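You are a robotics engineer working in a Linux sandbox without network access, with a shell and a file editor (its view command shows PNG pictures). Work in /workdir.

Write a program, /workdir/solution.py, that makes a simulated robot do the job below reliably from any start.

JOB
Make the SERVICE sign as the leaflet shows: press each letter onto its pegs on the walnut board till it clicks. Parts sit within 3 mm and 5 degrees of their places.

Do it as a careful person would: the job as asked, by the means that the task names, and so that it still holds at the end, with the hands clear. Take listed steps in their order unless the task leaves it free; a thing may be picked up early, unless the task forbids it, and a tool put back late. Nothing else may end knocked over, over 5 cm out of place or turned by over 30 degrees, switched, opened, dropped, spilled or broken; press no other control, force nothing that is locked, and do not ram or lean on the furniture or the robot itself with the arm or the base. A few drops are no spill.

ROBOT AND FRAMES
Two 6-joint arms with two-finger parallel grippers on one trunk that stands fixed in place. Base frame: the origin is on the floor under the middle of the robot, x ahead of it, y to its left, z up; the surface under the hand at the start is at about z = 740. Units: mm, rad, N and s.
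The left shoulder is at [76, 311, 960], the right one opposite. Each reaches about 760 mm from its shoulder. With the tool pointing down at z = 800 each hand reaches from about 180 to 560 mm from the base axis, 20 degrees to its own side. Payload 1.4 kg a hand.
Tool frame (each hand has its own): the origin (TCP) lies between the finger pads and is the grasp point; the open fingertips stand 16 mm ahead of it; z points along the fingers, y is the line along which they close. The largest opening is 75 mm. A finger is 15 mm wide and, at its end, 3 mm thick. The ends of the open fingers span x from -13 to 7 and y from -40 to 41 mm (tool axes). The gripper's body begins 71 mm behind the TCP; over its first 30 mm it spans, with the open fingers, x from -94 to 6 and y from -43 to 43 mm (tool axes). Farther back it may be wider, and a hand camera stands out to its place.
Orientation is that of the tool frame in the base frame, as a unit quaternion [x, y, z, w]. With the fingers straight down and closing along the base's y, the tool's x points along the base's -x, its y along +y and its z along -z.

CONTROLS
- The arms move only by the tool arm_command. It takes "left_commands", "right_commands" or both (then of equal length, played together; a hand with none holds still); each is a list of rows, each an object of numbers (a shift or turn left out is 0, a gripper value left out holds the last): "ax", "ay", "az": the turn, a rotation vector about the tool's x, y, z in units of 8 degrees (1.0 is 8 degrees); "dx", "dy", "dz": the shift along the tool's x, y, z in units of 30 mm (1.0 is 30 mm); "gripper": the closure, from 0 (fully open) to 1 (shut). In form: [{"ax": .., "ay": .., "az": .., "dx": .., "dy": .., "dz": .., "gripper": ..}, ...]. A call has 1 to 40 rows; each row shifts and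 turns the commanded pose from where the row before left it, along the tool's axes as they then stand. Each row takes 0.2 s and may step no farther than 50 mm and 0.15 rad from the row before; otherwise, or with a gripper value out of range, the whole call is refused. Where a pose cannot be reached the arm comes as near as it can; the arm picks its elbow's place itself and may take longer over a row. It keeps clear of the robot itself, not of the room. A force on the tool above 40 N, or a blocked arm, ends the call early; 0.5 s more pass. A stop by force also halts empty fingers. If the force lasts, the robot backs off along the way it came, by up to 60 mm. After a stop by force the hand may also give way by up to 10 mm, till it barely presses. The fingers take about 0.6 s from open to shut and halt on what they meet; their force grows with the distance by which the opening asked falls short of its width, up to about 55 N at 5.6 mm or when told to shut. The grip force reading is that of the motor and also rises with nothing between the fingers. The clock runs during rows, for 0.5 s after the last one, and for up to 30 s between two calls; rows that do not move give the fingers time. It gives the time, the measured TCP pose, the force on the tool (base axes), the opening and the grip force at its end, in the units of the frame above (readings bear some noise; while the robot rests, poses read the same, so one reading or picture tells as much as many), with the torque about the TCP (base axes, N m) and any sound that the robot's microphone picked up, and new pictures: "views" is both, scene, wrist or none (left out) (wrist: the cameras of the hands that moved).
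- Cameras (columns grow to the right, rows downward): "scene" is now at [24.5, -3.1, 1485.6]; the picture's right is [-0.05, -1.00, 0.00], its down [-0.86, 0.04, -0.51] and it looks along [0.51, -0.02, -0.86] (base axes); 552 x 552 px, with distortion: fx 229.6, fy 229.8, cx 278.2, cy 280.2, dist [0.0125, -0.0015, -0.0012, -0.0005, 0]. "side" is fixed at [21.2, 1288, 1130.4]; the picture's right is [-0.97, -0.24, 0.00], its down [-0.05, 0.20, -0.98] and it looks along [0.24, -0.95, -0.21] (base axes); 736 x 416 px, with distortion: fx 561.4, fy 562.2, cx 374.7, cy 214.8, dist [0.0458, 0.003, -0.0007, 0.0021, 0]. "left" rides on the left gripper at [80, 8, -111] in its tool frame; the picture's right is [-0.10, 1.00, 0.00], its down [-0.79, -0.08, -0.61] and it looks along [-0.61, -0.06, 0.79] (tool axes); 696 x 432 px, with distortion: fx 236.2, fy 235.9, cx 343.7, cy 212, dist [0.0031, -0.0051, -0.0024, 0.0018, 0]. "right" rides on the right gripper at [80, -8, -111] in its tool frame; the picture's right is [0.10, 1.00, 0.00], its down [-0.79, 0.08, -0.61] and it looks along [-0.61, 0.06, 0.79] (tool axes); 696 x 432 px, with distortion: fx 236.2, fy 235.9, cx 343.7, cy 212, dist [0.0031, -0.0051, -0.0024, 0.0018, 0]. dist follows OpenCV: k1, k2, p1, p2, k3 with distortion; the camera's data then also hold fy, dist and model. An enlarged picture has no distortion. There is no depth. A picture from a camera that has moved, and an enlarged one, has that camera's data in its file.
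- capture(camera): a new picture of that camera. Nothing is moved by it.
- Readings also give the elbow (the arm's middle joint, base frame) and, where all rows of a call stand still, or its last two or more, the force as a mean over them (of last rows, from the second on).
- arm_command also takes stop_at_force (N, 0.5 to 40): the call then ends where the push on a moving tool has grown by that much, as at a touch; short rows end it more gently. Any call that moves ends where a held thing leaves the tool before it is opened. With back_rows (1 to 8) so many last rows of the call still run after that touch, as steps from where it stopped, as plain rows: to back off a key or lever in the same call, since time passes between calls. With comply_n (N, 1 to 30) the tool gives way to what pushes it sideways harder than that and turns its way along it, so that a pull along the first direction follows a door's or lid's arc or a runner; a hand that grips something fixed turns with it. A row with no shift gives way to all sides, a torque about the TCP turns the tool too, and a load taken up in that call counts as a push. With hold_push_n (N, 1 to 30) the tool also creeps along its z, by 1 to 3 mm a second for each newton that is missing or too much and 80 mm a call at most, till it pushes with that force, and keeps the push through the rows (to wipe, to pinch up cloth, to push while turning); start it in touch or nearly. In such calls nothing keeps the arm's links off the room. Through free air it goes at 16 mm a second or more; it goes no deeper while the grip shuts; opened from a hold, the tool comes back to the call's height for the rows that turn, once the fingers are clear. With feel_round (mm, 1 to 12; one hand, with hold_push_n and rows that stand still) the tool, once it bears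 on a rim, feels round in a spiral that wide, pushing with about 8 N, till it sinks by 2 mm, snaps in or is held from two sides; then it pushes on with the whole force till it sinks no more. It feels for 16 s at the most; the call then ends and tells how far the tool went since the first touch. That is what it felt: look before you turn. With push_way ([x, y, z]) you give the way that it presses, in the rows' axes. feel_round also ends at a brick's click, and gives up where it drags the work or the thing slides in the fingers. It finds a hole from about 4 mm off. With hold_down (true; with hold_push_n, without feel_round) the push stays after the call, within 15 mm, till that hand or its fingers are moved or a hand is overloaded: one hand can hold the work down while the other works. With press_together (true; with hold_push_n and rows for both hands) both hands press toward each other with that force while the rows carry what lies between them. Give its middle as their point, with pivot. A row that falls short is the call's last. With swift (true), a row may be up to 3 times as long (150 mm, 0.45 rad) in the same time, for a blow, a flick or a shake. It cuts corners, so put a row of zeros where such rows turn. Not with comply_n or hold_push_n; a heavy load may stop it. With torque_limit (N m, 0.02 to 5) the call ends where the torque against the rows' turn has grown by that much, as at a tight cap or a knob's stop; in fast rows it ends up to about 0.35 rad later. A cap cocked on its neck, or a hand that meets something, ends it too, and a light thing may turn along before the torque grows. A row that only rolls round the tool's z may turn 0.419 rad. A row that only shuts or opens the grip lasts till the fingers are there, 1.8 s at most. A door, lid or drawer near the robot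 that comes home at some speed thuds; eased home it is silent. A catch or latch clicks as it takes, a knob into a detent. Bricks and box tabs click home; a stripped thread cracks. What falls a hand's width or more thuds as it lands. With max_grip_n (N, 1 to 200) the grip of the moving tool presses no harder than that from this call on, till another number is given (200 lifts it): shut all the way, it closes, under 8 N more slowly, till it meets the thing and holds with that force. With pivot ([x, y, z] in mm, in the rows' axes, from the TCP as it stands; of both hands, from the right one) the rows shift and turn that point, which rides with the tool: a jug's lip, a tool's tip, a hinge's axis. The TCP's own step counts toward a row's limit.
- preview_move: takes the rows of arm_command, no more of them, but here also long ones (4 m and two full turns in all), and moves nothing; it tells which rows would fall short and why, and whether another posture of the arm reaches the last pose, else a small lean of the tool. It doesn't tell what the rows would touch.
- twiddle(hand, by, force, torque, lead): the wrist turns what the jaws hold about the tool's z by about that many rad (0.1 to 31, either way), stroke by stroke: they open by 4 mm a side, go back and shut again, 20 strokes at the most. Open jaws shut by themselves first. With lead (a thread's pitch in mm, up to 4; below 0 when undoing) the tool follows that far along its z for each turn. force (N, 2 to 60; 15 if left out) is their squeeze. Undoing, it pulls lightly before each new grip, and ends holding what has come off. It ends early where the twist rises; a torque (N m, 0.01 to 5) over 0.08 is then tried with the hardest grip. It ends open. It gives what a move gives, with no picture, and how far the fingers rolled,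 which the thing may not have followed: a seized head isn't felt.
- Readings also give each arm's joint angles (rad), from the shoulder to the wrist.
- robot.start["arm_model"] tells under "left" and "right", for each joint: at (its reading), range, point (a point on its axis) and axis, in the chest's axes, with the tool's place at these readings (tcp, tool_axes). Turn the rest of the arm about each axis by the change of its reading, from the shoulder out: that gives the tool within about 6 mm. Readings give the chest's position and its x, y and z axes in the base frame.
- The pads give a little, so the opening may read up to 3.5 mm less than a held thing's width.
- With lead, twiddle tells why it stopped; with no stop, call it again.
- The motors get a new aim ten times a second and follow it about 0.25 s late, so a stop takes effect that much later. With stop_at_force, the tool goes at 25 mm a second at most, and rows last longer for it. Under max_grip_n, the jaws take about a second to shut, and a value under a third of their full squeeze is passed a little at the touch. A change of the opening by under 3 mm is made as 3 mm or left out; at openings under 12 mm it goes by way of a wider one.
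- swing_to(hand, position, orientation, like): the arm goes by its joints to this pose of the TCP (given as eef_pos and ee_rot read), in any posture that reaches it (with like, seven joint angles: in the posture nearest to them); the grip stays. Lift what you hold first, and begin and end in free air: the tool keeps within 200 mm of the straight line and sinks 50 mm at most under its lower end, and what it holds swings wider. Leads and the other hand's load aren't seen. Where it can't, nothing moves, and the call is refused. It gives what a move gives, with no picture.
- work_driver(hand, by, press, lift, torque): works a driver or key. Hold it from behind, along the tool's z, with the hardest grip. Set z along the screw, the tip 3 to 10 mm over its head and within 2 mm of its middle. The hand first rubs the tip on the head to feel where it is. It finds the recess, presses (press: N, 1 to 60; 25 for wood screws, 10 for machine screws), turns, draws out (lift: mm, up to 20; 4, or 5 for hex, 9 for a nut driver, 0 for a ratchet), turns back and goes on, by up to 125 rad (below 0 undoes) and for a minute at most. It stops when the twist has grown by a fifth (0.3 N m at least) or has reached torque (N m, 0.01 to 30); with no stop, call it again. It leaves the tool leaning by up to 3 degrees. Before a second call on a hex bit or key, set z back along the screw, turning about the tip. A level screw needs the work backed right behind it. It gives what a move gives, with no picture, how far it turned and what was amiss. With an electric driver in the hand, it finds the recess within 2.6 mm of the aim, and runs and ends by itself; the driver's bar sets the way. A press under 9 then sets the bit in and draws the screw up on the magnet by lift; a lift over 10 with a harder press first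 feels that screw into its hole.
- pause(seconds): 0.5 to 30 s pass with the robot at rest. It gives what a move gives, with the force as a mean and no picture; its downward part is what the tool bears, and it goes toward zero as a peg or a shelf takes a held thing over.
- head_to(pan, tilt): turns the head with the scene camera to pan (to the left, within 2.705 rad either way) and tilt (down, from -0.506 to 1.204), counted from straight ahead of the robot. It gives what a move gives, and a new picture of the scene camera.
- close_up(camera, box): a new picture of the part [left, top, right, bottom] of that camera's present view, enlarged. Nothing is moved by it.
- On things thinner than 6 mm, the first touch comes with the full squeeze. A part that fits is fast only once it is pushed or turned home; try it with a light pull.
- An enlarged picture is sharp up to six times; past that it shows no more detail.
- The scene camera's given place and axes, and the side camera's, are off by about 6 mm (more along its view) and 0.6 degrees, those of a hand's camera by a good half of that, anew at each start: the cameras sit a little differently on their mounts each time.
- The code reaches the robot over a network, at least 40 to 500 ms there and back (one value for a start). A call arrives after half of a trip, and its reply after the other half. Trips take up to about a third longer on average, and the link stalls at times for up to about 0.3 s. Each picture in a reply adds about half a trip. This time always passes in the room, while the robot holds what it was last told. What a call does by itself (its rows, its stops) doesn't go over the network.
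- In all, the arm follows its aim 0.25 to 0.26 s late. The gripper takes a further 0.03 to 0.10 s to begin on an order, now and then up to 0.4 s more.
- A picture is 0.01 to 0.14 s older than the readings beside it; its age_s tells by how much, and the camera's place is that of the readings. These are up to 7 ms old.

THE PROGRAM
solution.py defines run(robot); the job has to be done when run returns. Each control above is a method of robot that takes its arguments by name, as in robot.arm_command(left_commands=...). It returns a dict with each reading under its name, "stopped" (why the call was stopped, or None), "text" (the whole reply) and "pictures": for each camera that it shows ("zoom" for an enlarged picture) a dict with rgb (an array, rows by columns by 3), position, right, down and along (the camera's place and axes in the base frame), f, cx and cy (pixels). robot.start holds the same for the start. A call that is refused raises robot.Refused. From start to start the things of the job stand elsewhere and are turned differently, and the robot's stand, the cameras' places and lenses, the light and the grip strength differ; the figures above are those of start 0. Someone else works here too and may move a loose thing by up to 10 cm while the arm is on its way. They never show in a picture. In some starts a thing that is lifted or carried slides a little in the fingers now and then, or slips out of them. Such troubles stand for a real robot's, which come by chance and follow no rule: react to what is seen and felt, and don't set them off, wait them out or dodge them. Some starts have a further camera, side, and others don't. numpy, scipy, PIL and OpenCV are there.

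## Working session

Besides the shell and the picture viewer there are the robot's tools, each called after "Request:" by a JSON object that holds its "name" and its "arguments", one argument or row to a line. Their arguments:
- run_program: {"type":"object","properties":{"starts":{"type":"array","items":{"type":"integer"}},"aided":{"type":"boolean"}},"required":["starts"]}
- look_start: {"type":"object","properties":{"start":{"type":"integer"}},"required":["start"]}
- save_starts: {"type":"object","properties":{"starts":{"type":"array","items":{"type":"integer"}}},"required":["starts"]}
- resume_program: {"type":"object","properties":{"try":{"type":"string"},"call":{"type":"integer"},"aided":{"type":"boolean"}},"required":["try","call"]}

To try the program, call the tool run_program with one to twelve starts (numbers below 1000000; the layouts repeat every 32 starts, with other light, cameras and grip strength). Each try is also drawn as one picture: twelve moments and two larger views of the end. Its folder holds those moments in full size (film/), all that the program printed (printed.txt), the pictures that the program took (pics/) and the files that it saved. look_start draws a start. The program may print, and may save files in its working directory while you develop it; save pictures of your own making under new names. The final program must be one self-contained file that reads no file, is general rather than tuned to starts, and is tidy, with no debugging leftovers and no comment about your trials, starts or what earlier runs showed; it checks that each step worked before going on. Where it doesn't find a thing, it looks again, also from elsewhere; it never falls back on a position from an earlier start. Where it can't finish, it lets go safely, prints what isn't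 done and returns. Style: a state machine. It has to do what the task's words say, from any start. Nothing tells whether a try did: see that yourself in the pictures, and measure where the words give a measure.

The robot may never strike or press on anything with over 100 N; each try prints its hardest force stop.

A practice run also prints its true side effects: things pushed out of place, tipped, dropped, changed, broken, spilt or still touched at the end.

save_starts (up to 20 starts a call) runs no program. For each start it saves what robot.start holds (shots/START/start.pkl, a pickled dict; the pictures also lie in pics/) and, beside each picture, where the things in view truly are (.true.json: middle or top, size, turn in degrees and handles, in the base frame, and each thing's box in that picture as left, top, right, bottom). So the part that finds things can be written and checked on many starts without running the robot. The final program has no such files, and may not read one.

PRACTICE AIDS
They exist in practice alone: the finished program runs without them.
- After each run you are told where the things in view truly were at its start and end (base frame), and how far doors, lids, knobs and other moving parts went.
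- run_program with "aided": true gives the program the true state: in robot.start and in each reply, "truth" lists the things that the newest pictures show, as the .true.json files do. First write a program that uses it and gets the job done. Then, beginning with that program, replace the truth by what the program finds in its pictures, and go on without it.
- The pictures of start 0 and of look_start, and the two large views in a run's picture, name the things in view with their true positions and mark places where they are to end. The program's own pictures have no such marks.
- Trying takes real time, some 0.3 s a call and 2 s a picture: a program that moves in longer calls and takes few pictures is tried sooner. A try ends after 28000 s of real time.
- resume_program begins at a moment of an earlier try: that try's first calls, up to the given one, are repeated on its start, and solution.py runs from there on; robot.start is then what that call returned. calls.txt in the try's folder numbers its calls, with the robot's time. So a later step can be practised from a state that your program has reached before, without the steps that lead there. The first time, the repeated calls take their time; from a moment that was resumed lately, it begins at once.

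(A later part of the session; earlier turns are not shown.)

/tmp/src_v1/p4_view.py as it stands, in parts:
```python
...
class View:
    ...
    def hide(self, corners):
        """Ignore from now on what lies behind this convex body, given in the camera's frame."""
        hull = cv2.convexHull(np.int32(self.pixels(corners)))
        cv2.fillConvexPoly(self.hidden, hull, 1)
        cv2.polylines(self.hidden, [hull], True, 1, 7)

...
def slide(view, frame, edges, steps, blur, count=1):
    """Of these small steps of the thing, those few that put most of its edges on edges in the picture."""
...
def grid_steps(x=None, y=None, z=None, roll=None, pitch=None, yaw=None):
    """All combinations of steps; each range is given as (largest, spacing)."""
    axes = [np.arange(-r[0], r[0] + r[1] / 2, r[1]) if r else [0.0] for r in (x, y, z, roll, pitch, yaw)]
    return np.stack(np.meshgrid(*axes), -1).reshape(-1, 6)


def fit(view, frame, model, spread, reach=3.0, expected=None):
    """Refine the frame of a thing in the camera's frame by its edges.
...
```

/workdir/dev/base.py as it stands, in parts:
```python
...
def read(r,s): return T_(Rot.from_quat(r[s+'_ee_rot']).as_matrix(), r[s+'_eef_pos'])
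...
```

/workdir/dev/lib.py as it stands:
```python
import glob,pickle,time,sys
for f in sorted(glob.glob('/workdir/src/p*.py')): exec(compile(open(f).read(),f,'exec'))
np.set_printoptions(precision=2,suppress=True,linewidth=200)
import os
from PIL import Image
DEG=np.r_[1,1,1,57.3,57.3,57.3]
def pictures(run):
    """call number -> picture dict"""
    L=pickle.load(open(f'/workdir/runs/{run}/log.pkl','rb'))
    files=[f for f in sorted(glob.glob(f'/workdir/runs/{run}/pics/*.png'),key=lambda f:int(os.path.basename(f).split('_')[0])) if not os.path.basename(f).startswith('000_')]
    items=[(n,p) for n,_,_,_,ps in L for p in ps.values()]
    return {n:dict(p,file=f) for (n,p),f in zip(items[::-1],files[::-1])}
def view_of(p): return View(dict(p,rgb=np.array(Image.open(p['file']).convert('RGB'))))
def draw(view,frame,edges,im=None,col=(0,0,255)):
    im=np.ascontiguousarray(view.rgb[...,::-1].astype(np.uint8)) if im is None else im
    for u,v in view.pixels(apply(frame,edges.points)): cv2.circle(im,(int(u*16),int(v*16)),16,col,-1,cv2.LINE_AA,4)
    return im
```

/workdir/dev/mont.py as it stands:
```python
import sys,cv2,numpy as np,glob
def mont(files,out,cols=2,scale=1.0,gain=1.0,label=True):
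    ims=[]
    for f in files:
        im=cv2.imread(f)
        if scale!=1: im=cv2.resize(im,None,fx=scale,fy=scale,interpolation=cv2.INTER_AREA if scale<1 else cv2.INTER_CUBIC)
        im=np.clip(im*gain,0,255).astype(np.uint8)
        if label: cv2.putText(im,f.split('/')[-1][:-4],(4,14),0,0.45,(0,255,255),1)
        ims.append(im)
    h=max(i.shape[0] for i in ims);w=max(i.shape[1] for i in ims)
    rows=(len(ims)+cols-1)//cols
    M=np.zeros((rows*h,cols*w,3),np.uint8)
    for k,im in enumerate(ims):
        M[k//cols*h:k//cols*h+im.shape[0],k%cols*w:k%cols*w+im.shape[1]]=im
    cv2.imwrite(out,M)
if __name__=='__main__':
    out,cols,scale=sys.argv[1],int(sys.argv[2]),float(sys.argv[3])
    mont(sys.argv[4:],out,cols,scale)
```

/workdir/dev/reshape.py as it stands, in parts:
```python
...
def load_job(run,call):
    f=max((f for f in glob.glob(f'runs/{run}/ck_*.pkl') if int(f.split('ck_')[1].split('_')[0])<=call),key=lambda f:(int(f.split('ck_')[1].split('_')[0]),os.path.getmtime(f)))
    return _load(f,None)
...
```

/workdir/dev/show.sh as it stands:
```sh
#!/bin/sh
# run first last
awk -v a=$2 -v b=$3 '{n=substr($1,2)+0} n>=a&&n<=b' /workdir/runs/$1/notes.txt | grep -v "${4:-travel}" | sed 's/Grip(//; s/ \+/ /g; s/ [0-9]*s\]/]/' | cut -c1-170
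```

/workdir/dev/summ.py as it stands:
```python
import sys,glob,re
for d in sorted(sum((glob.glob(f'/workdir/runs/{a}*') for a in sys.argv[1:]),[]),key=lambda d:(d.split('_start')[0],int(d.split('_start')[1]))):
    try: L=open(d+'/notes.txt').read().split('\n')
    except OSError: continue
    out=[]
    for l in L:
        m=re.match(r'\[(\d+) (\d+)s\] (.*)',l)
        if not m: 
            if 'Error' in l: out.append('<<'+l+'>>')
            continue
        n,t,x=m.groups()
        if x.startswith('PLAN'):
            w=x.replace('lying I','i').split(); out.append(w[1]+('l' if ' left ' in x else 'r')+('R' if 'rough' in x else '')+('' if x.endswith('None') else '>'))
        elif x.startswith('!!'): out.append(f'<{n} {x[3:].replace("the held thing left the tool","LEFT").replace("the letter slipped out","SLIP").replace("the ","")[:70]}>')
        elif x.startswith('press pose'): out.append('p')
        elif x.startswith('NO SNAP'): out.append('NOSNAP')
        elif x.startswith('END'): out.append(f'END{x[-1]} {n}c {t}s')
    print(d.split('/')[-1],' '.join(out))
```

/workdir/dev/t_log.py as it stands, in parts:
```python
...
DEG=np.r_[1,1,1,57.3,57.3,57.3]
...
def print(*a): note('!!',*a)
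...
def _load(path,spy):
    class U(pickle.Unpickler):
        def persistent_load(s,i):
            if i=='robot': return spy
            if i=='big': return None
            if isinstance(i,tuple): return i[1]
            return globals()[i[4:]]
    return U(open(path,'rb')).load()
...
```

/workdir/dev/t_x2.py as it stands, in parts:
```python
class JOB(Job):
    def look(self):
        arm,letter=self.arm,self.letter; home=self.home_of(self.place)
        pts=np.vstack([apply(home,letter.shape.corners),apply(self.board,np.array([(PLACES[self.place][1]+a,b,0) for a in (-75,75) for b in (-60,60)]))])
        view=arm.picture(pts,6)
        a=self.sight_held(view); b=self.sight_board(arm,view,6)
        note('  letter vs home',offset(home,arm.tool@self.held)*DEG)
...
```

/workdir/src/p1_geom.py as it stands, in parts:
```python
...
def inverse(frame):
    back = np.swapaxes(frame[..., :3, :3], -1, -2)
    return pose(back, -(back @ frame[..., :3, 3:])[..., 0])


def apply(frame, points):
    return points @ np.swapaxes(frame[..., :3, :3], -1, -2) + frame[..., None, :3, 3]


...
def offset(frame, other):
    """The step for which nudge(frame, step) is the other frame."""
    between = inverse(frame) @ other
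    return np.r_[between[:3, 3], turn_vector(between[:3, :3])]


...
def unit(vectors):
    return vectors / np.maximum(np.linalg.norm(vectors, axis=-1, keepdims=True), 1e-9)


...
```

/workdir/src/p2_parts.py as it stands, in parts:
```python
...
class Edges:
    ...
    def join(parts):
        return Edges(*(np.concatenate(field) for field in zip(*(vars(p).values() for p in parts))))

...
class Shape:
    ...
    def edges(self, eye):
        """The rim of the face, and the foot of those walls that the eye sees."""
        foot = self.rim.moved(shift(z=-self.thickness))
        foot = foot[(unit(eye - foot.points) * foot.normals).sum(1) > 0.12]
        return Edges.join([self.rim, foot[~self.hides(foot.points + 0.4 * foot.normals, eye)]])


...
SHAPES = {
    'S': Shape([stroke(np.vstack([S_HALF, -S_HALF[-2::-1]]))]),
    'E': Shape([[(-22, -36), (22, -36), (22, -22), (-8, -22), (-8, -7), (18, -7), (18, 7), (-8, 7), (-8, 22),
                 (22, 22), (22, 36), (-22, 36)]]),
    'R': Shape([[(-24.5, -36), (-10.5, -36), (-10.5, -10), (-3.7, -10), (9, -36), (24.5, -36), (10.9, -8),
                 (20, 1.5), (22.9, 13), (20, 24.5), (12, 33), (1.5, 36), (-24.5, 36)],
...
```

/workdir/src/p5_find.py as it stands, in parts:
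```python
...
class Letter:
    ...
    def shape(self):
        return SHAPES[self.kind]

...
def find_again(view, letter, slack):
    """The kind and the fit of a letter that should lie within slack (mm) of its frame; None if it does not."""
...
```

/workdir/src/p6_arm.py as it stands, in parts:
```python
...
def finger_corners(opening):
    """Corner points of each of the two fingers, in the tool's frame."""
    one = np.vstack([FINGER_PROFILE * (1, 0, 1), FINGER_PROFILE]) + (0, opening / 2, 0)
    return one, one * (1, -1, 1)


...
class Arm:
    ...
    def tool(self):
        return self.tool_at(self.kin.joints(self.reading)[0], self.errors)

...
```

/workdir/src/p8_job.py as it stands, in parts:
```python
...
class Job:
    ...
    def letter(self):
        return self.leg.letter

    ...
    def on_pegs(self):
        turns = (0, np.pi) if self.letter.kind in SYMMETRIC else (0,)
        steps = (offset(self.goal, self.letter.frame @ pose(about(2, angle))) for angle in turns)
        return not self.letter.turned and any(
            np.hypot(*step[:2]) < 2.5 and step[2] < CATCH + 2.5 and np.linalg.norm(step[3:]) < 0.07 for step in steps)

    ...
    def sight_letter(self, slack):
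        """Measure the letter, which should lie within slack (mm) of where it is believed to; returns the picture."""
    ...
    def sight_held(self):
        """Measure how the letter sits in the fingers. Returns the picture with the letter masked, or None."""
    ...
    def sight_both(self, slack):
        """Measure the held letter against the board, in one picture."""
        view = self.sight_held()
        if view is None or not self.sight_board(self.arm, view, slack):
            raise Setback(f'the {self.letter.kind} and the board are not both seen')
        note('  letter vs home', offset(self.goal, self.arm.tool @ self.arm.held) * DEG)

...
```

```bash
cd /workdir && python3 dev/summ.py 023 && dev/show.sh 023_start1 268 345
```

```text
023_start0 Sl p El p Rl> Rl p Vr Vr Vr Vr Vr Vr <460 insert: V does not go onto its pegs> Vr Vr p il> il Il> Ir p Cl> Cr p Er> Er p END7 852c 998s
023_start1 Sr> Sl p El p Rr p Vr p ir <295 grasp: fingers did not close on lying I> il> il <340 grasp: fingers do not get down beside lying I> il Il> Ir p Cl> Cr p Er> Er p END7 577c 954s
023_start2 Sl p El> <65 approach: E is not where it was> El> El p Rr p Vr> <210 grasp: fingers do not get down beside V> Vr> Vr <268 align: V and board are not both seen> Vr p il> il <370 grasp: fingers do not get down beside lying I> il Il <417 insert: I does not go onto its pegs> Ir Ir Ir p Cl> Cr p Er> Er p END7 657c 932s
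023_start4 SrR> Sl <59 approach: S is not where it was> Sl p El p Rr> Rr p Vr <288 insert: V does not go onto its pegs> Vr p Il> <387 grasp: fingers did not close on I> Il> <407 grasp: fingers did not close on I> Il> <427 grasp: fingers did not close on I> Il> <447 grasp: fingers did not close on lying I> Il> <456 approach: I is not where it was> Il> <465 approach: I is not where it was> Il> <474 approach: I is not where it was> Il> <483 approach: I is not where it was> Il> <492 approach: I is not where it was> Il> <515 grasp: fingers did not close on I> Il> <525 grasp: I is not where it was> Il> <534 approach: I is not where it was> Il> <543 approach: I is not where it was> Il> <552 approach: I is not where it was> Il> <561 approach: I is not where it was> Il> <570 approach: I is not where it was> Il> <579 approach: I is not where it was> Il> <588 approach: I is not where it was> Il> <597 approach: I is not where it was> Il> <606 approach: I is not where it was> Il> <615 approach: I is not where it was> Il> <624 approach: I is not where it was> Il> <633 approach: I is not where it was> Il> <642 approach: I is not where it was> END4 648c 1207s
[268] press 16.0 [ 456.16 -183.82 797.2 ] [-1.1 -0.8 18.9]
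[269] >> None ['heard: snap']
[269] press 20.0 [ 455.38 -185.04 796.69] [-1. -1.9 23.9]
[273] letter V 0.94 0.96 [ 0.66 0.22 -0.76 0.09 -0.04 -0.51]
[273] board 0.79 [ 0.54 0.64 0.5 0.06 -0.07 -0.23]
[273] INSPECT V [-0.04 -0.96 0.93 -0.65 0.1 -0.14] True
[273] PLAN lying I [ 295.59 -116.78 754. ] 2.62 right x=0, y=0, degrees=90, width=72, style='tight', gap=9.0) False 20 None
[275] letter I 0.82 0.91 [-13.6 0.27 9.88 0.11 -14.2 0.28]
[275] letter lying I 0.93 0.98 [ 2.59 1.91 -3.02 0.3 -0.42 0.49]
[275] holes [ 81.76 84.07 115.68 116.32 114.97 116.36]
[278] letter I 0.58 0.74 [-4.57 1.86 -3.07 -0.67 0.36 0.26]
[278] letter lying I 0.86 0.94 [-2.62 7.49 9.64 0.18 -2.98 0.31]
[285] sink [ 0.62 1.9 15.61] [ 0.2 -0.9 0.3]
[286] sink [ 0.29 0.98 13.2 ] [-0.1 -0.7 0.6]
[287] sink [ 0.55 0.58 10.61] [-0.9 -0.3 0.6]
[288] sink [-0.4 -0.34 8.18] [-0.5 0. 0. ]
[289] sink [-0.59 -0.8 5.32] [-1.1 -0.5 -0.4]
[290] sink [ 0.87 -0.7 4.95] [-0.2 1.5 1.7]
[291] sink [ 0.99 -0.9 4.44] [-0.3 0.6 4.1]
[292] sink [ 1.1 -0.78 4.36] [-1.4 0.7 3.9]
[293] shut 0.0 28.6 [ 3.88 -0.7 -3.29 0.19 0.6 -0.04]
[295] !! grasp: the fingers did not close on the lying I
[301] survey [ 439.48 -167.16 760.7 ] [('C', [520.0, 341.0, 759.0]), ('lying I', [342.0, -93.0, 754.0]), ('L', [570.0, 34.0, 759.0]), ('F', [423.0, -490.0, 759.0]), ('E',
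[301] PLAN lying I [342.45 -93.19 754. ] 3.8 left x=0, y=0, degrees=0, width=19, style='snug', gap=9.0) True 0 (array([370., 240.]), -67)
[304] letter I 0.62 0.77 [-4.54 -6.41 41.79 -0.85 0.46 0.12]
[304] letter lying I 0.88 0.97 [-2.28 1.13 0.03 -1.28 0.35 0.09]
[307] letter I 0.56 0.79 [ 4.32 2.39 -10.73 4.06 0.92 0.66]
[307] letter lying I 0.79 0.98 [ 0.63 -1.09 1.54 -1.22 -0.03 -0.2 ]
[308] sink [-1.17 0.32 11.27] [-0.6 3.4 0.2]
[309] sink [ 0.41 -0.41 7.93] [-1.1 -0.2 0.5]
[310] sink [0.19 2.02 1.81] [ 0.5 -0.6 0. ]
[311] sink [ 0.63 -1.44 -0.88] [ 0.5 -0.1 -0.2]
[312] shut 18.2 57.7 [-1.25 0.91 0.78 -0.03 -0.16 -0.1 ]
[315] held 0.9 0.44 [ 0.23 1.12 -2.2 1.42 0.31 1.21]
[317] sink [-1.29 0.87 11.36] [-1.9 0.7 0.8]
[318] sink [-1.39 0.22 8.41] [ 0. -0.4 -0.7]
[319] sink [ 2.02 -1.23 6.48] [-1.1 0.1 0.7]
[320] sink [ 0.89 -0.49 2.35] [1.1 0.1 0.5]
[321] sink [ 1.1 -0.57 2.05] [ 0. -0.9 2.7]
[322] sink [ 0.79 -0.19 1.86] [-1. 0.4 4.9]
[324] PLAN lying I [370.81 239.8 754. ] 2.61 left x=0, y=0, degrees=90, width=72, style='tight', gap=9.0) False 20 None
[326] letter I 0.8 0.91 [-11.92 -3.01 12.92 0.04 -14.5 -0.66]
[326] letter lying I 0.93 0.99 [ 5.73 0.69 -2.2 0.23 -1.05 -0.56]
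[326] holes [54.74 54.11 79.37 78.08 77.93 80.09]
[330] letter I 0.58 0.75 [-2.64 -1.94 -3.37 0.29 0.1 0.52]
[330] letter lying I 0.84 0.92 [-5.82 -0.55 6.08 -0.17 0.05 0.45]
[334] sink [ 1.34 0.35 15.5 ] [-0.9 0.7 0.2]
[335] sink [ 0.53 0.48 13.81] [ 0.3 -0.2 1.5]
[336] sink [-0.4 0.44 10.01] [-1.1 0.3 -0.2]
[337] sink [ 1.19 -0.34 8.48] [0.6 0.1 0.1]
[338] sink [ 0.99 -0.33 8.08] [ 0.9 -0.5 1.3]
[339] sink [ 0.63 -1.32 8.08] [0.5 0. 2.7]
[340] sink [ 0.62 -0.32 7.9 ] [ 0.5 -0.4 2.6]
[340] !! grasp: the fingers do not get down beside the lying I
```

```bash
cd /workdir && cat > dev/look.py <<'EOF'
__name__='x'
exec(open('dev/reshape.py').read())
from mont import mont
def files(run,calls):
    P=pictures(run); return [P[c]['file'] for c in calls]
EOF
PYTHONPATH=dev python3 - <<'EOF'
exec(open('dev/look.py').read())
f=files('023_start1',[275,278,326,330])+files('023_start2',[364])
mont(f,'view/a.png',3,0.7)
for x in f: print(x, Image.open(x).size)
EOF
```

```text
Traceback (most recent call last):
  File "<stdin>", line 1, in <module>
  File "<string>", line 2, in <module>
  File "<string>", line 1, in <module>
  File "<string>", line 2, in <module>
  File "/workdir/src/p1_geom.py", line 12, in <module>
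    import cv2
ModuleNotFoundError: No module named 'cv2'
```

View /workdir/view/a.png

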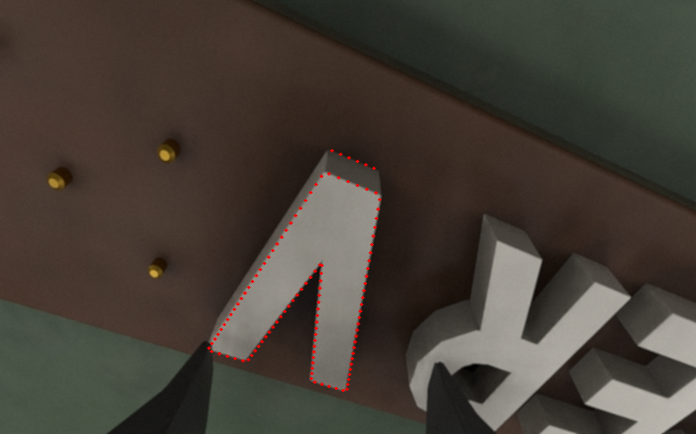

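```bash
cd /workdir && cat > dev/look.py <<'EOF'
__name__='x'
exec(open('dev/reshape.py').read())
sys.path.append('/workdir/dev')
from mont import mont
def files(run,calls):
    P=pictures(run); return [P[c]['file'] for c in calls]
EOF
python3 - <<'EOF'
exec(open('dev/look.py').read())
f=files('023_start1',[275,278,326,330])+files('023_start2',[364])
mont(f,'view/a.png',3,0.7)
for x in f: print(x, Image.open(x).size)
EOF
```

```text
/workdir/runs/023_start1/pics/312_zoom.png (696, 434)
/workdir/runs/023_start1/pics/316_zoom.png (696, 434)
/workdir/runs/023_start1/pics/367_zoom.png (696, 434)
/workdir/runs/023_start1/pics/371_zoom.png (696, 434)
/workdir/runs/023_start2/pics/406_zoom.png (696, 434)
```

View /workdir/view/a.png

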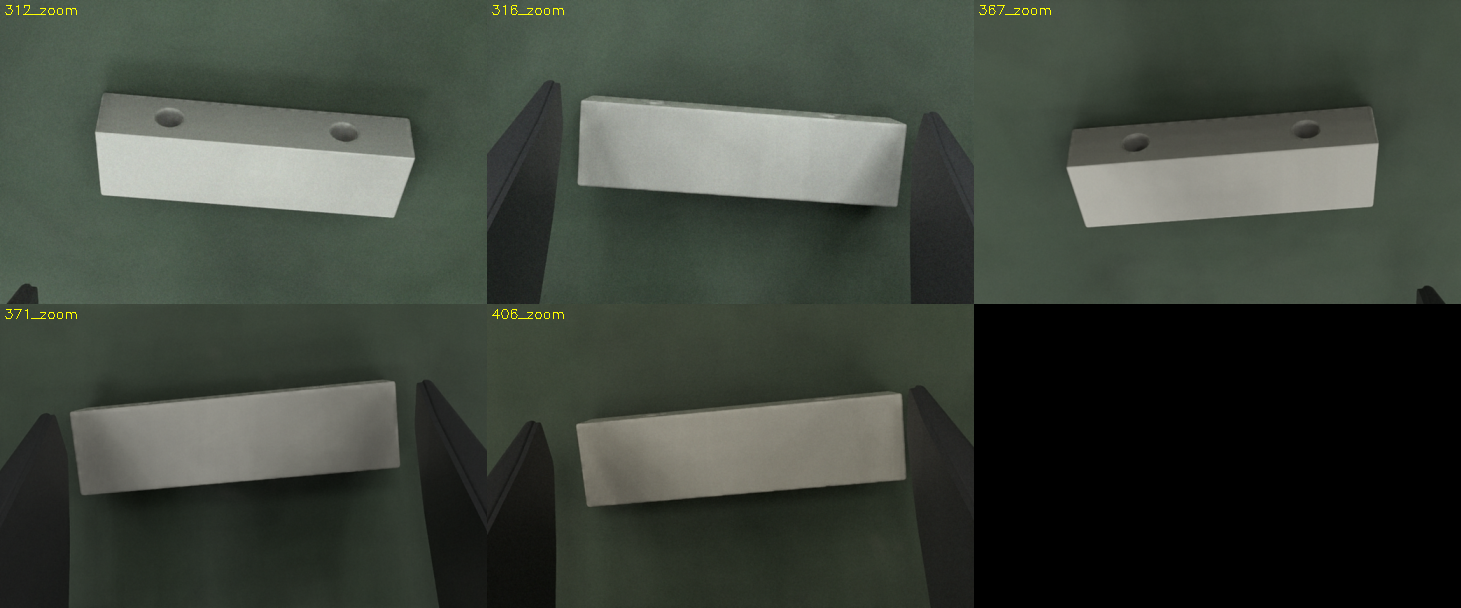

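```bash
cd /workdir && cat >> dev/look.py <<'EOF'
def replay_view(run,n):
    """picture n with the arm's pose at that time (calibration of the latest checkpoint)"""
    P=pictures(run); job,name,_=load_job(run,n-1)
    L=pickle.load(open(f'runs/{run}/log.pkl','rb'))
    arm=job.arm
    arm.reply=[o for k,_,_,o,_ in L if k<=n and 'left_eef_pos' in o][-1]
    v=view_of(P[n]); v.pose=arm.tool@arm.mount
    for finger in finger_corners(arm.opening): v.hide(apply(inverse(arm.mount),finger))
    return job,v
def overlay(v,frames,shape):
    im=np.ascontiguousarray(np.clip(v.rgb[...,::-1]*1.3+v.hidden[...,None]*(40,0,0),0,255).astype(np.uint8))
    for F,c in zip(frames,[(0,0,255),(0,255,0),(255,100,0)]): draw(v,F,shape.edges(inverse(F)[:3,3]),im,c)
    return im
EOF
python3 - <<'EOF'
exec(open('dev/look.py').read())
ims=[]
for run,n in (('023_start1',278),('023_start1',330),('023_start2',364)):
    job,v=replay_view(run,n)
    k,r=find_again(v,job.letter,6)
    ims.append(overlay(v,[r.frame,inverse(v.pose)@job.letter.frame],SHAPES[k]))
cv2.imwrite('view/a.png',np.vstack([np.hstack(ims[:2]),np.hstack([ims[2],ims[2]*0])]))
EOF
```

```text
(no output)
```

View /workdir/view/a.png

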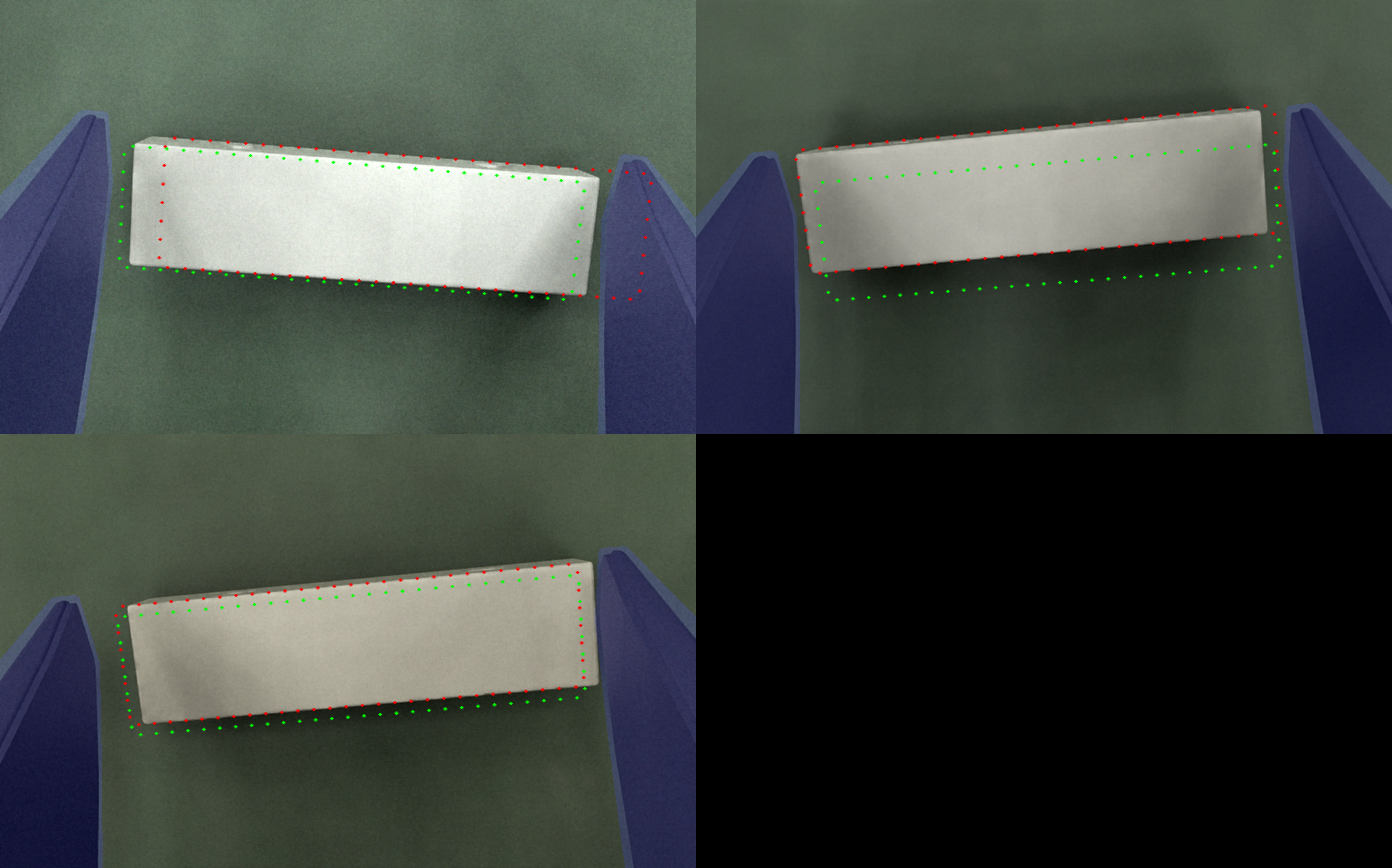

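```bash
cd /workdir && python3 - <<'EOF'
exec(open('dev/look.py').read())
for run,n in (('023_start1',278),('023_start1',330),('023_start2',364)):
    job,v=replay_view(run,n)
    shape=job.letter.shape; F=inverse(v.pose)@job.letter.frame; slack=6
    eye=inverse(F)[:3,3]; print(eye, unit(eye))
    steps=grid_steps((slack, 2), (slack, 2), (slack / 3, slack / 3), yaw=(0.15, 0.05))
    for g in slide(v,F,shape.edges(eye),steps,2.0,6):
        r=fit(v,g,shape.edges,(20,20,2,.04,.04,.3),3.0,F)
        print(offset(F,g)*DEG,offset(F,r.frame)*DEG,round(r.share,2))
EOF
```

```text
[-22.84  -7.39 161.7 ] [-0.14 -0.05  0.99]
[-2.  2.  0.  0.  0.  0.] [-0.83  1.85  1.72 -0.31  1.45  0.32] 0.53
[ 0. -2. -2.  0.  0.  0.] [-2.56 -2.16  9.66  0.59 -1.71  0.35] 0.84
[-2. -2.  2.  0.  0.  0.] [-2.55 -3.99  9.57  0.62 -2.87  0.35] 0.85
[-2.  6. -2.  0.  0.  0.] [-2.62  7.49  9.64  0.18 -2.98  0.31] 0.86
[-2.  6.  2.  0.  0.  0.] [-2.62  7.49  9.63  0.18 -2.99  0.31] 0.86
[ 0. -6.  2.  0.  0.  0.] [-2.53 -8.49  9.58  0.42 -2.76  0.32] 0.84
[-19.94  10.04 162.43] [-0.12  0.06  0.99]
[-6. -2.  0. -0.  0.  0.] [-4.94 -1.91  1.46 -0.03  0.16  0.43] 0.37
[-4.  2. -2. -0.  0.  0.] [-5.82 -0.55  6.08 -0.17  0.05  0.45] 0.84
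[-4. -6.  0. -0.  0.  0.] [-5.4  -2.52  3.15  5.03 -1.67  1.18] 0.73
[-4.  4.  2. -0.  0.  0.] [-5.87  6.75  5.75 -0.42 -1.42  0.44] 0.79
[-4.  6. -2. -0.  0.  0.] [-5.87  6.75  5.75 -0.42 -1.43  0.44] 0.79
[-4.   -2.   -2.    0.    0.    5.73] [-5.38 -1.88  1.46 -0.29  1.38  1.07] 0.39
[-18.66   9.56 161.92] [-0.11  0.06  0.99]
[-2.  2. -2. -0.  0.  0.] [-2.25  1.33  3.08  6.56 -2.14  1.01] 0.7
[-2.  2.  2. -0.  0.  0.] [-2.25  1.33  3.08  6.55 -2.14  1.01] 0.7
[-2. -4. -0. -0.  0.  0.] [-1.7  -0.13  0.04  0.27 -0.03  0.11] 0.79
[-2.  6. -2. -0.  0.  0.] [-2.25  1.33  3.1   6.59 -2.15  1.02] 0.7
[-2.    6.    2.   -0.   -0.   -2.86] [-1.7  -0.14  0.05  0.27 -0.03  0.11] 0.79
[-4.    2.    0.   -0.   -0.   -5.73] [-2.25  1.33  3.09  6.56 -2.14  1.01] 0.7
```

```bash
cd /workdir && python3 - <<'EOF'
import json
d=json.load(open('shots/1/pics/000_scene.true.json')); d=d if isinstance(d,list) else d['things']
for t in d: print(t)
EOF
python3 - <<'EOF'
import cv2,numpy as np
a=cv2.imread('/workdir/runs/023_start2/pics/406_zoom.png'); b=cv2.imread('/workdir/runs/023_start1/pics/312_zoom.png')
t=[a[150:310,110:270],a[110:270,460:620],b[120:280,120:280],b[160:320,450:610]]
cv2.imwrite('/workdir/view/a.png',cv2.resize(np.clip(np.hstack(t)*1.2,0,255).astype(np.uint8),None,fx=2.4,fy=2.4,interpolation=cv2.INTER_CUBIC))
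EOF
```

```text
{'name': 'letter s', 'centre': [589.0, -81.0, 749.0], 'size': [48.0, 72.0, 19.0], 'yaw': 102.0, 'tilt': 0, 'foot_top_z': [740.0, 759.0], 'box': [255, 263, 273, 283]}
{'name': 'letter e', 'centre': [352.0, 163.0, 749.0], 'size': [44.0, 72.0, 19.0], 'yaw': -84.0, 'tilt': 0, 'foot_top_z': [740.0, 759.0], 'box': [180, 341, 202, 372]}
{'name': 'letter r', 'centre': [409.0, -602.0, 749.0], 'size': [49.0, 72.0, 19.0], 'yaw': -110.0, 'tilt': 0, 'foot_top_z': [740.0, 759.0]}
{'name': 'letter v', 'centre': [579.0, -279.0, 749.0], 'size': [54.0, 72.0, 19.0], 'yaw': -111.0, 'tilt': 0, 'foot_top_z': [740.0, 759.0], 'box': [315, 254, 332, 275]}
{'name': 'letter i', 'centre': [289.0, -118.0, 747.0], 'size': [14.0, 72.0, 19.0], 'yaw': 108.0, 'tilt': 90, 'foot_top_z': [740.0, 754.0], 'box': [286, 345, 309, 370]}
{'name': 'letter c', 'centre': [518.0, 339.0, 749.0], 'size': [48.0, 72.0, 19.0], 'yaw': -101.0, 'tilt': 0, 'foot_top_z': [740.0, 759.0], 'box': [118, 303, 140, 328]}
{'name': 'letter e', 'centre': [318.0, -209.0, 749.0], 'size': [44.0, 72.0, 19.0], 'yaw': 100.0, 'tilt': 0, 'foot_top_z': [740.0, 759.0], 'box': [314, 326, 340, 356]}
{'name': 'letter f', 'centre': [412.0, -492.0, 749.0], 'size': [44.0, 72.0, 19.0], 'yaw': -96.0, 'tilt': 0, 'foot_top_z': [740.0, 759.0], 'box': [404, 283, 412, 296]}
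{'name': 'letter l', 'centre': [565.0, 30.0, 749.0], 'size': [42.0, 72.0, 19.0], 'yaw': -95.0, 'tilt': 0, 'foot_top_z': [740.0, 759.0], 'box': [224, 274, 238, 296]}
```

View /workdir/view/a.png

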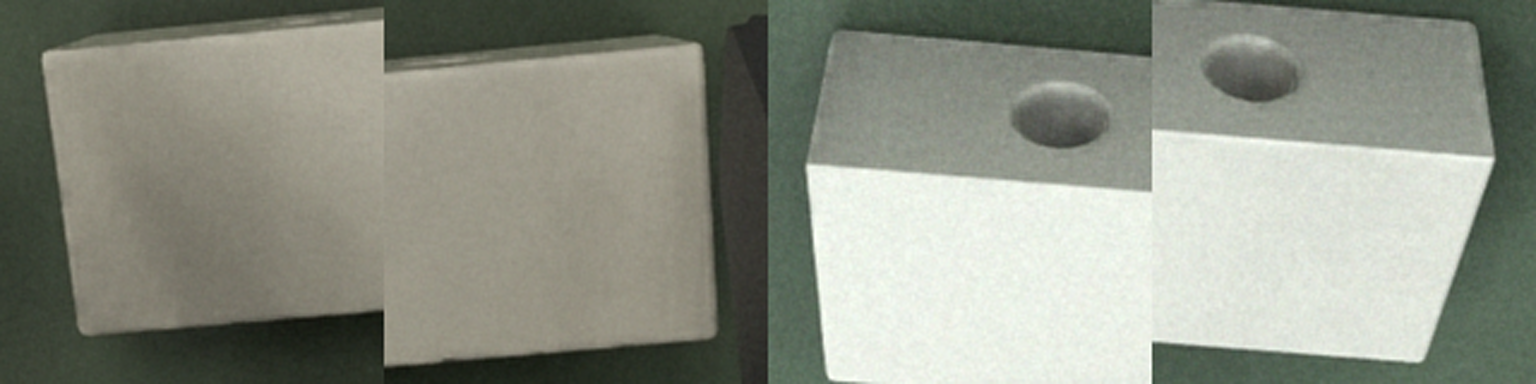

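```bash
cd /workdir && cp -r src src_023 && cat > dev/regress.py <<'EOF'
"""first picture of each state of the given runs, looked at again with the present code"""
exec(open('dev/look.py').read())
def cases(runs):
    for run in runs:
        P=pictures(run); L=pickle.load(open(f'runs/{run}/log.pkl','rb'))
        cks=sorted((int(f.split('ck_')[1].split('_')[0]),os.path.getmtime(f),f) for f in glob.glob(f'runs/{run}/ck_*.pkl'))
        for (a,_,f),(b,_,_) in zip(cks,cks[1:]+[(10**6,0,0)]):
            name=f.split('ck_')[1].split('_',1)[1][:-4]
            ns=[n for n in P if a<n<=b]
            if not ns or name in('survey','calibrate','search'): continue
            n=min(ns); job,_,_=_load(f,None); arm=job.arm
            arm.reply=[o for k,_,_,o,_ in L if k<=n and 'left_eef_pos' in o][-1]
            v=view_of(P[n]); v.pose=arm.tool@arm.mount
            for finger in finger_corners(arm.opening): v.hide(apply(inverse(arm.mount),finger))
            job.picture_round=lambda frame,v=v:v
            yield run,n,name,job,v
def one(args):
    out=[]
    for run,n,name,job,v in cases([args]):
        log=[]
        globals()['note']=lambda *a:log.append(a)
        before=job.letter.frame.copy(); t=time.time(); res=''
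        try:
            if name in('approach','grasp','inspect'):
                job.sight_letter(24 if name=='approach' else 6)
                if name=='inspect': res=f'home {offset(job.goal,job.letter.frame)*DEG} {job.on_pegs()} snapped {job.arm.snapped}'
                else: res=f'moved {offset(before,job.letter.frame)*DEG}'
            elif name=='set_down': res=str(job.sight_held() is not None)
            else: job.sight_both(10 if name=='align' else 6)
        except Setback as e: res='!! '+str(e)
        out.append((run,n,name,job.letter.kind,log,res,time.time()-t))
    return out
import multiprocessing as mp
runs=[d.split('/')[-1] for a in sys.argv[2:] for d in sorted(glob.glob(f'runs/{a}*'))]
cv2.setNumThreads(1)
import __main__; __main__.one=one; one.__module__='__main__'
with mp.get_context('fork').Pool(2) as p: R=sum(p.map(one,runs,1),[])
pickle.dump(R,open(sys.argv[1],'wb'))
EOF
cat > dev/rshow.py <<'EOF'
import pickle,sys,numpy as np
np.set_printoptions(precision=1,suppress=True,linewidth=200)
R=pickle.load(open(sys.argv[1],'rb'))
for run,n,name,kind,log,res,t in R:
    if name not in sys.argv[2].split(',') or (len(sys.argv)>3 and kind[-1] not in sys.argv[3]): continue
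    s=' | '.join(' '.join(str(x) for x in l) for l in log if l[0] in('letter','held') and (l[0]=='held' or l[1]==kind))
    print(' '.join(f'{run[-3:]} {n} {name[:4]} {kind} {s} => {res}'.split())[:230])
EOF
export OMP_NUM_THREADS=1 OPENBLAS_NUM_THREADS=1; time python3 dev/regress.py /tmp/old.pkl 023 && python3 dev/rshow.py /tmp/old.pkl inspect VI
```

```text
rt0 230 insp V letter V 0.95 0.88 [ 0.2 -0.8 2.8 -2.8 0.1 -0.3] => home [-0.03 -1.03 4.24 -2.88 0.24 -0.22] False snapped False
rt0 274 insp V letter V 0.95 0.89 [-0.8 -1. 3.3 -2.7 0.1 0.1] => home [-0.04 -0.77 4.31 -2.86 0.17 0.05] False snapped False
rt0 307 insp V letter V 0.95 0.87 [ 1.3 -0.4 4. -3.1 0.2 -0.1] => home [-0.17 -1.05 4.28 -2.96 0.18 0.08] False snapped False
rt0 343 insp V letter V 0.95 0.89 [ 0.8 -0.3 3.3 -3. 0.2 -0.4] => home [-0.1 -1.2 4.4 -2.98 0.2 -0.17] False snapped False
rt0 380 insp V letter V 0.95 0.85 [ 0.6 0. 3.3 -2.8 0.2 0.4] => home [-0.14 -0.87 4.24 -2.96 0.18 0.62] False snapped False
rt0 528 insp V letter V 0.95 0.82 [ 0.9 -0.8 4.1 -2.9 0. 0.5] => home [ 0.66 -1.15 4.67 -2.98 0.14 0.51] False snapped False
rt0 578 insp V letter V 0.93 0.91 [ 0.3 -0.8 1.2 -1.1 0.1 -0.5] => home [ 0.41 -0.69 2.91 -1.29 0.25 -0.62] True snapped False
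rt0 589 insp V letter V 0.92 0.93 [-0.2 -0.4 -1.8 -0.1 0. 0.2] => home [ 0.43 -0.92 1.77 -1.36 0.35 -0.48] True snapped True
rt0 705 insp I letter I 0.93 0.67 [ 0.1 -1.7 1.6 -1.2 0. -0.7] => home [ 0.12 -1.47 2.92 -1.12 0.07 -0.75] True snapped False
rt0 718 insp I letter I 0.93 0.71 [ 1.1 1.3 -2. 0.2 0. -0.1] => home [ 0.12 -1.02 1.32 -0.87 -0.03 -0.71] True snapped True
rt1 260 insp V letter V 0.94 0.95 [ 0.7 -0.6 0.9 -0.8 0.1 -0. ] => home [-0.18 -0.64 2.21 -0.69 0.09 0.16] True snapped False
rt1 273 insp V letter V 0.94 0.96 [ 0.7 0.2 -0.8 0.1 -0. -0.5] => home [-0.04 -0.96 0.93 -0.65 0.1 -0.14] True snapped True
rt1 428 insp I letter I 0.97 0.69 [ 0.1 -0.4 0.5 -0.1 0.8 0.3] => home [-0.32 -0.26 1. -0.09 0.82 0.28] True snapped False
rt1 440 insp I letter I 0.93 0.71 [ 0.5 0.2 -1.2 -0.5 -0.7 -0.1] => home [-0.01 -0.46 0.41 -0.53 0.06 0.2 ] True snapped True
rt2 320 insp V letter V 0.81 0.94 [-0.3 -0.8 1.9 -1.6 0. 0.2] => home [-0.11 -0.52 2.97 -1.7 0.15 0.36] True snapped False
rt2 334 insp V letter V 0.95 0.94 [ 1.8 -0.2 -0.4 -1.3 0.1 -0.3] => home [ 0.22 -1.48 3.47 -2.87 0.29 0.37] True snapped True
rt2 467 insp I letter I 0.83 0.76 [ 2.1 -3.9 7.3 -4.2 1. 0.6] | letter I 0.86 0.76 [ 2.1 -4. 7.4 -4.3 0.7 0.6] => home [ 1.26 -4.25 8.41 -4.44 0.85 0.6 ] False snapped False
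rt2 470 insp I letter I 0.83 0.61 [ 1.8 -9.4 12.3 0.1 0.6 -0. ] | letter I 0.77 0.66 [ 1.5 -4.8 10.3 -5.8 1.4 0.7] => home [ 1.82 -9.63 12.7 0.32 0.49 0.04] False snapped False
rt2 496 insp I letter I 0.93 0.76 [ 0. -0.3 1.5 -1.1 0.7 -0.3] => home [-0.08 -0.61 2.16 -1.17 0.68 -0.27] True snapped False
rt2 511 insp I letter I 1.0 0.71 [ 1. 1.4 -2.2 0.8 -0.1 -0.3] => home [-0.06 0.13 -0.28 -0.24 0.7 -0.46] True snapped True
rt4 358 insp V letter V 0.93 0.92 [ 0.2 -0.7 1.4 -1.6 0.3 0.2] => home [ 0.27 -0.67 2.96 -1.52 0.24 0.17] True snapped False
rt4 373 insp V letter V 0.93 0.93 [ 0.2 -0.2 -1.8 -0.2 0.1 0.1] => home [ 0.28 -0.77 1.91 -1.71 0.27 0.22] True snapped True
real	2m20.562s
user	3m5.274s
sys	0m3.261s
```

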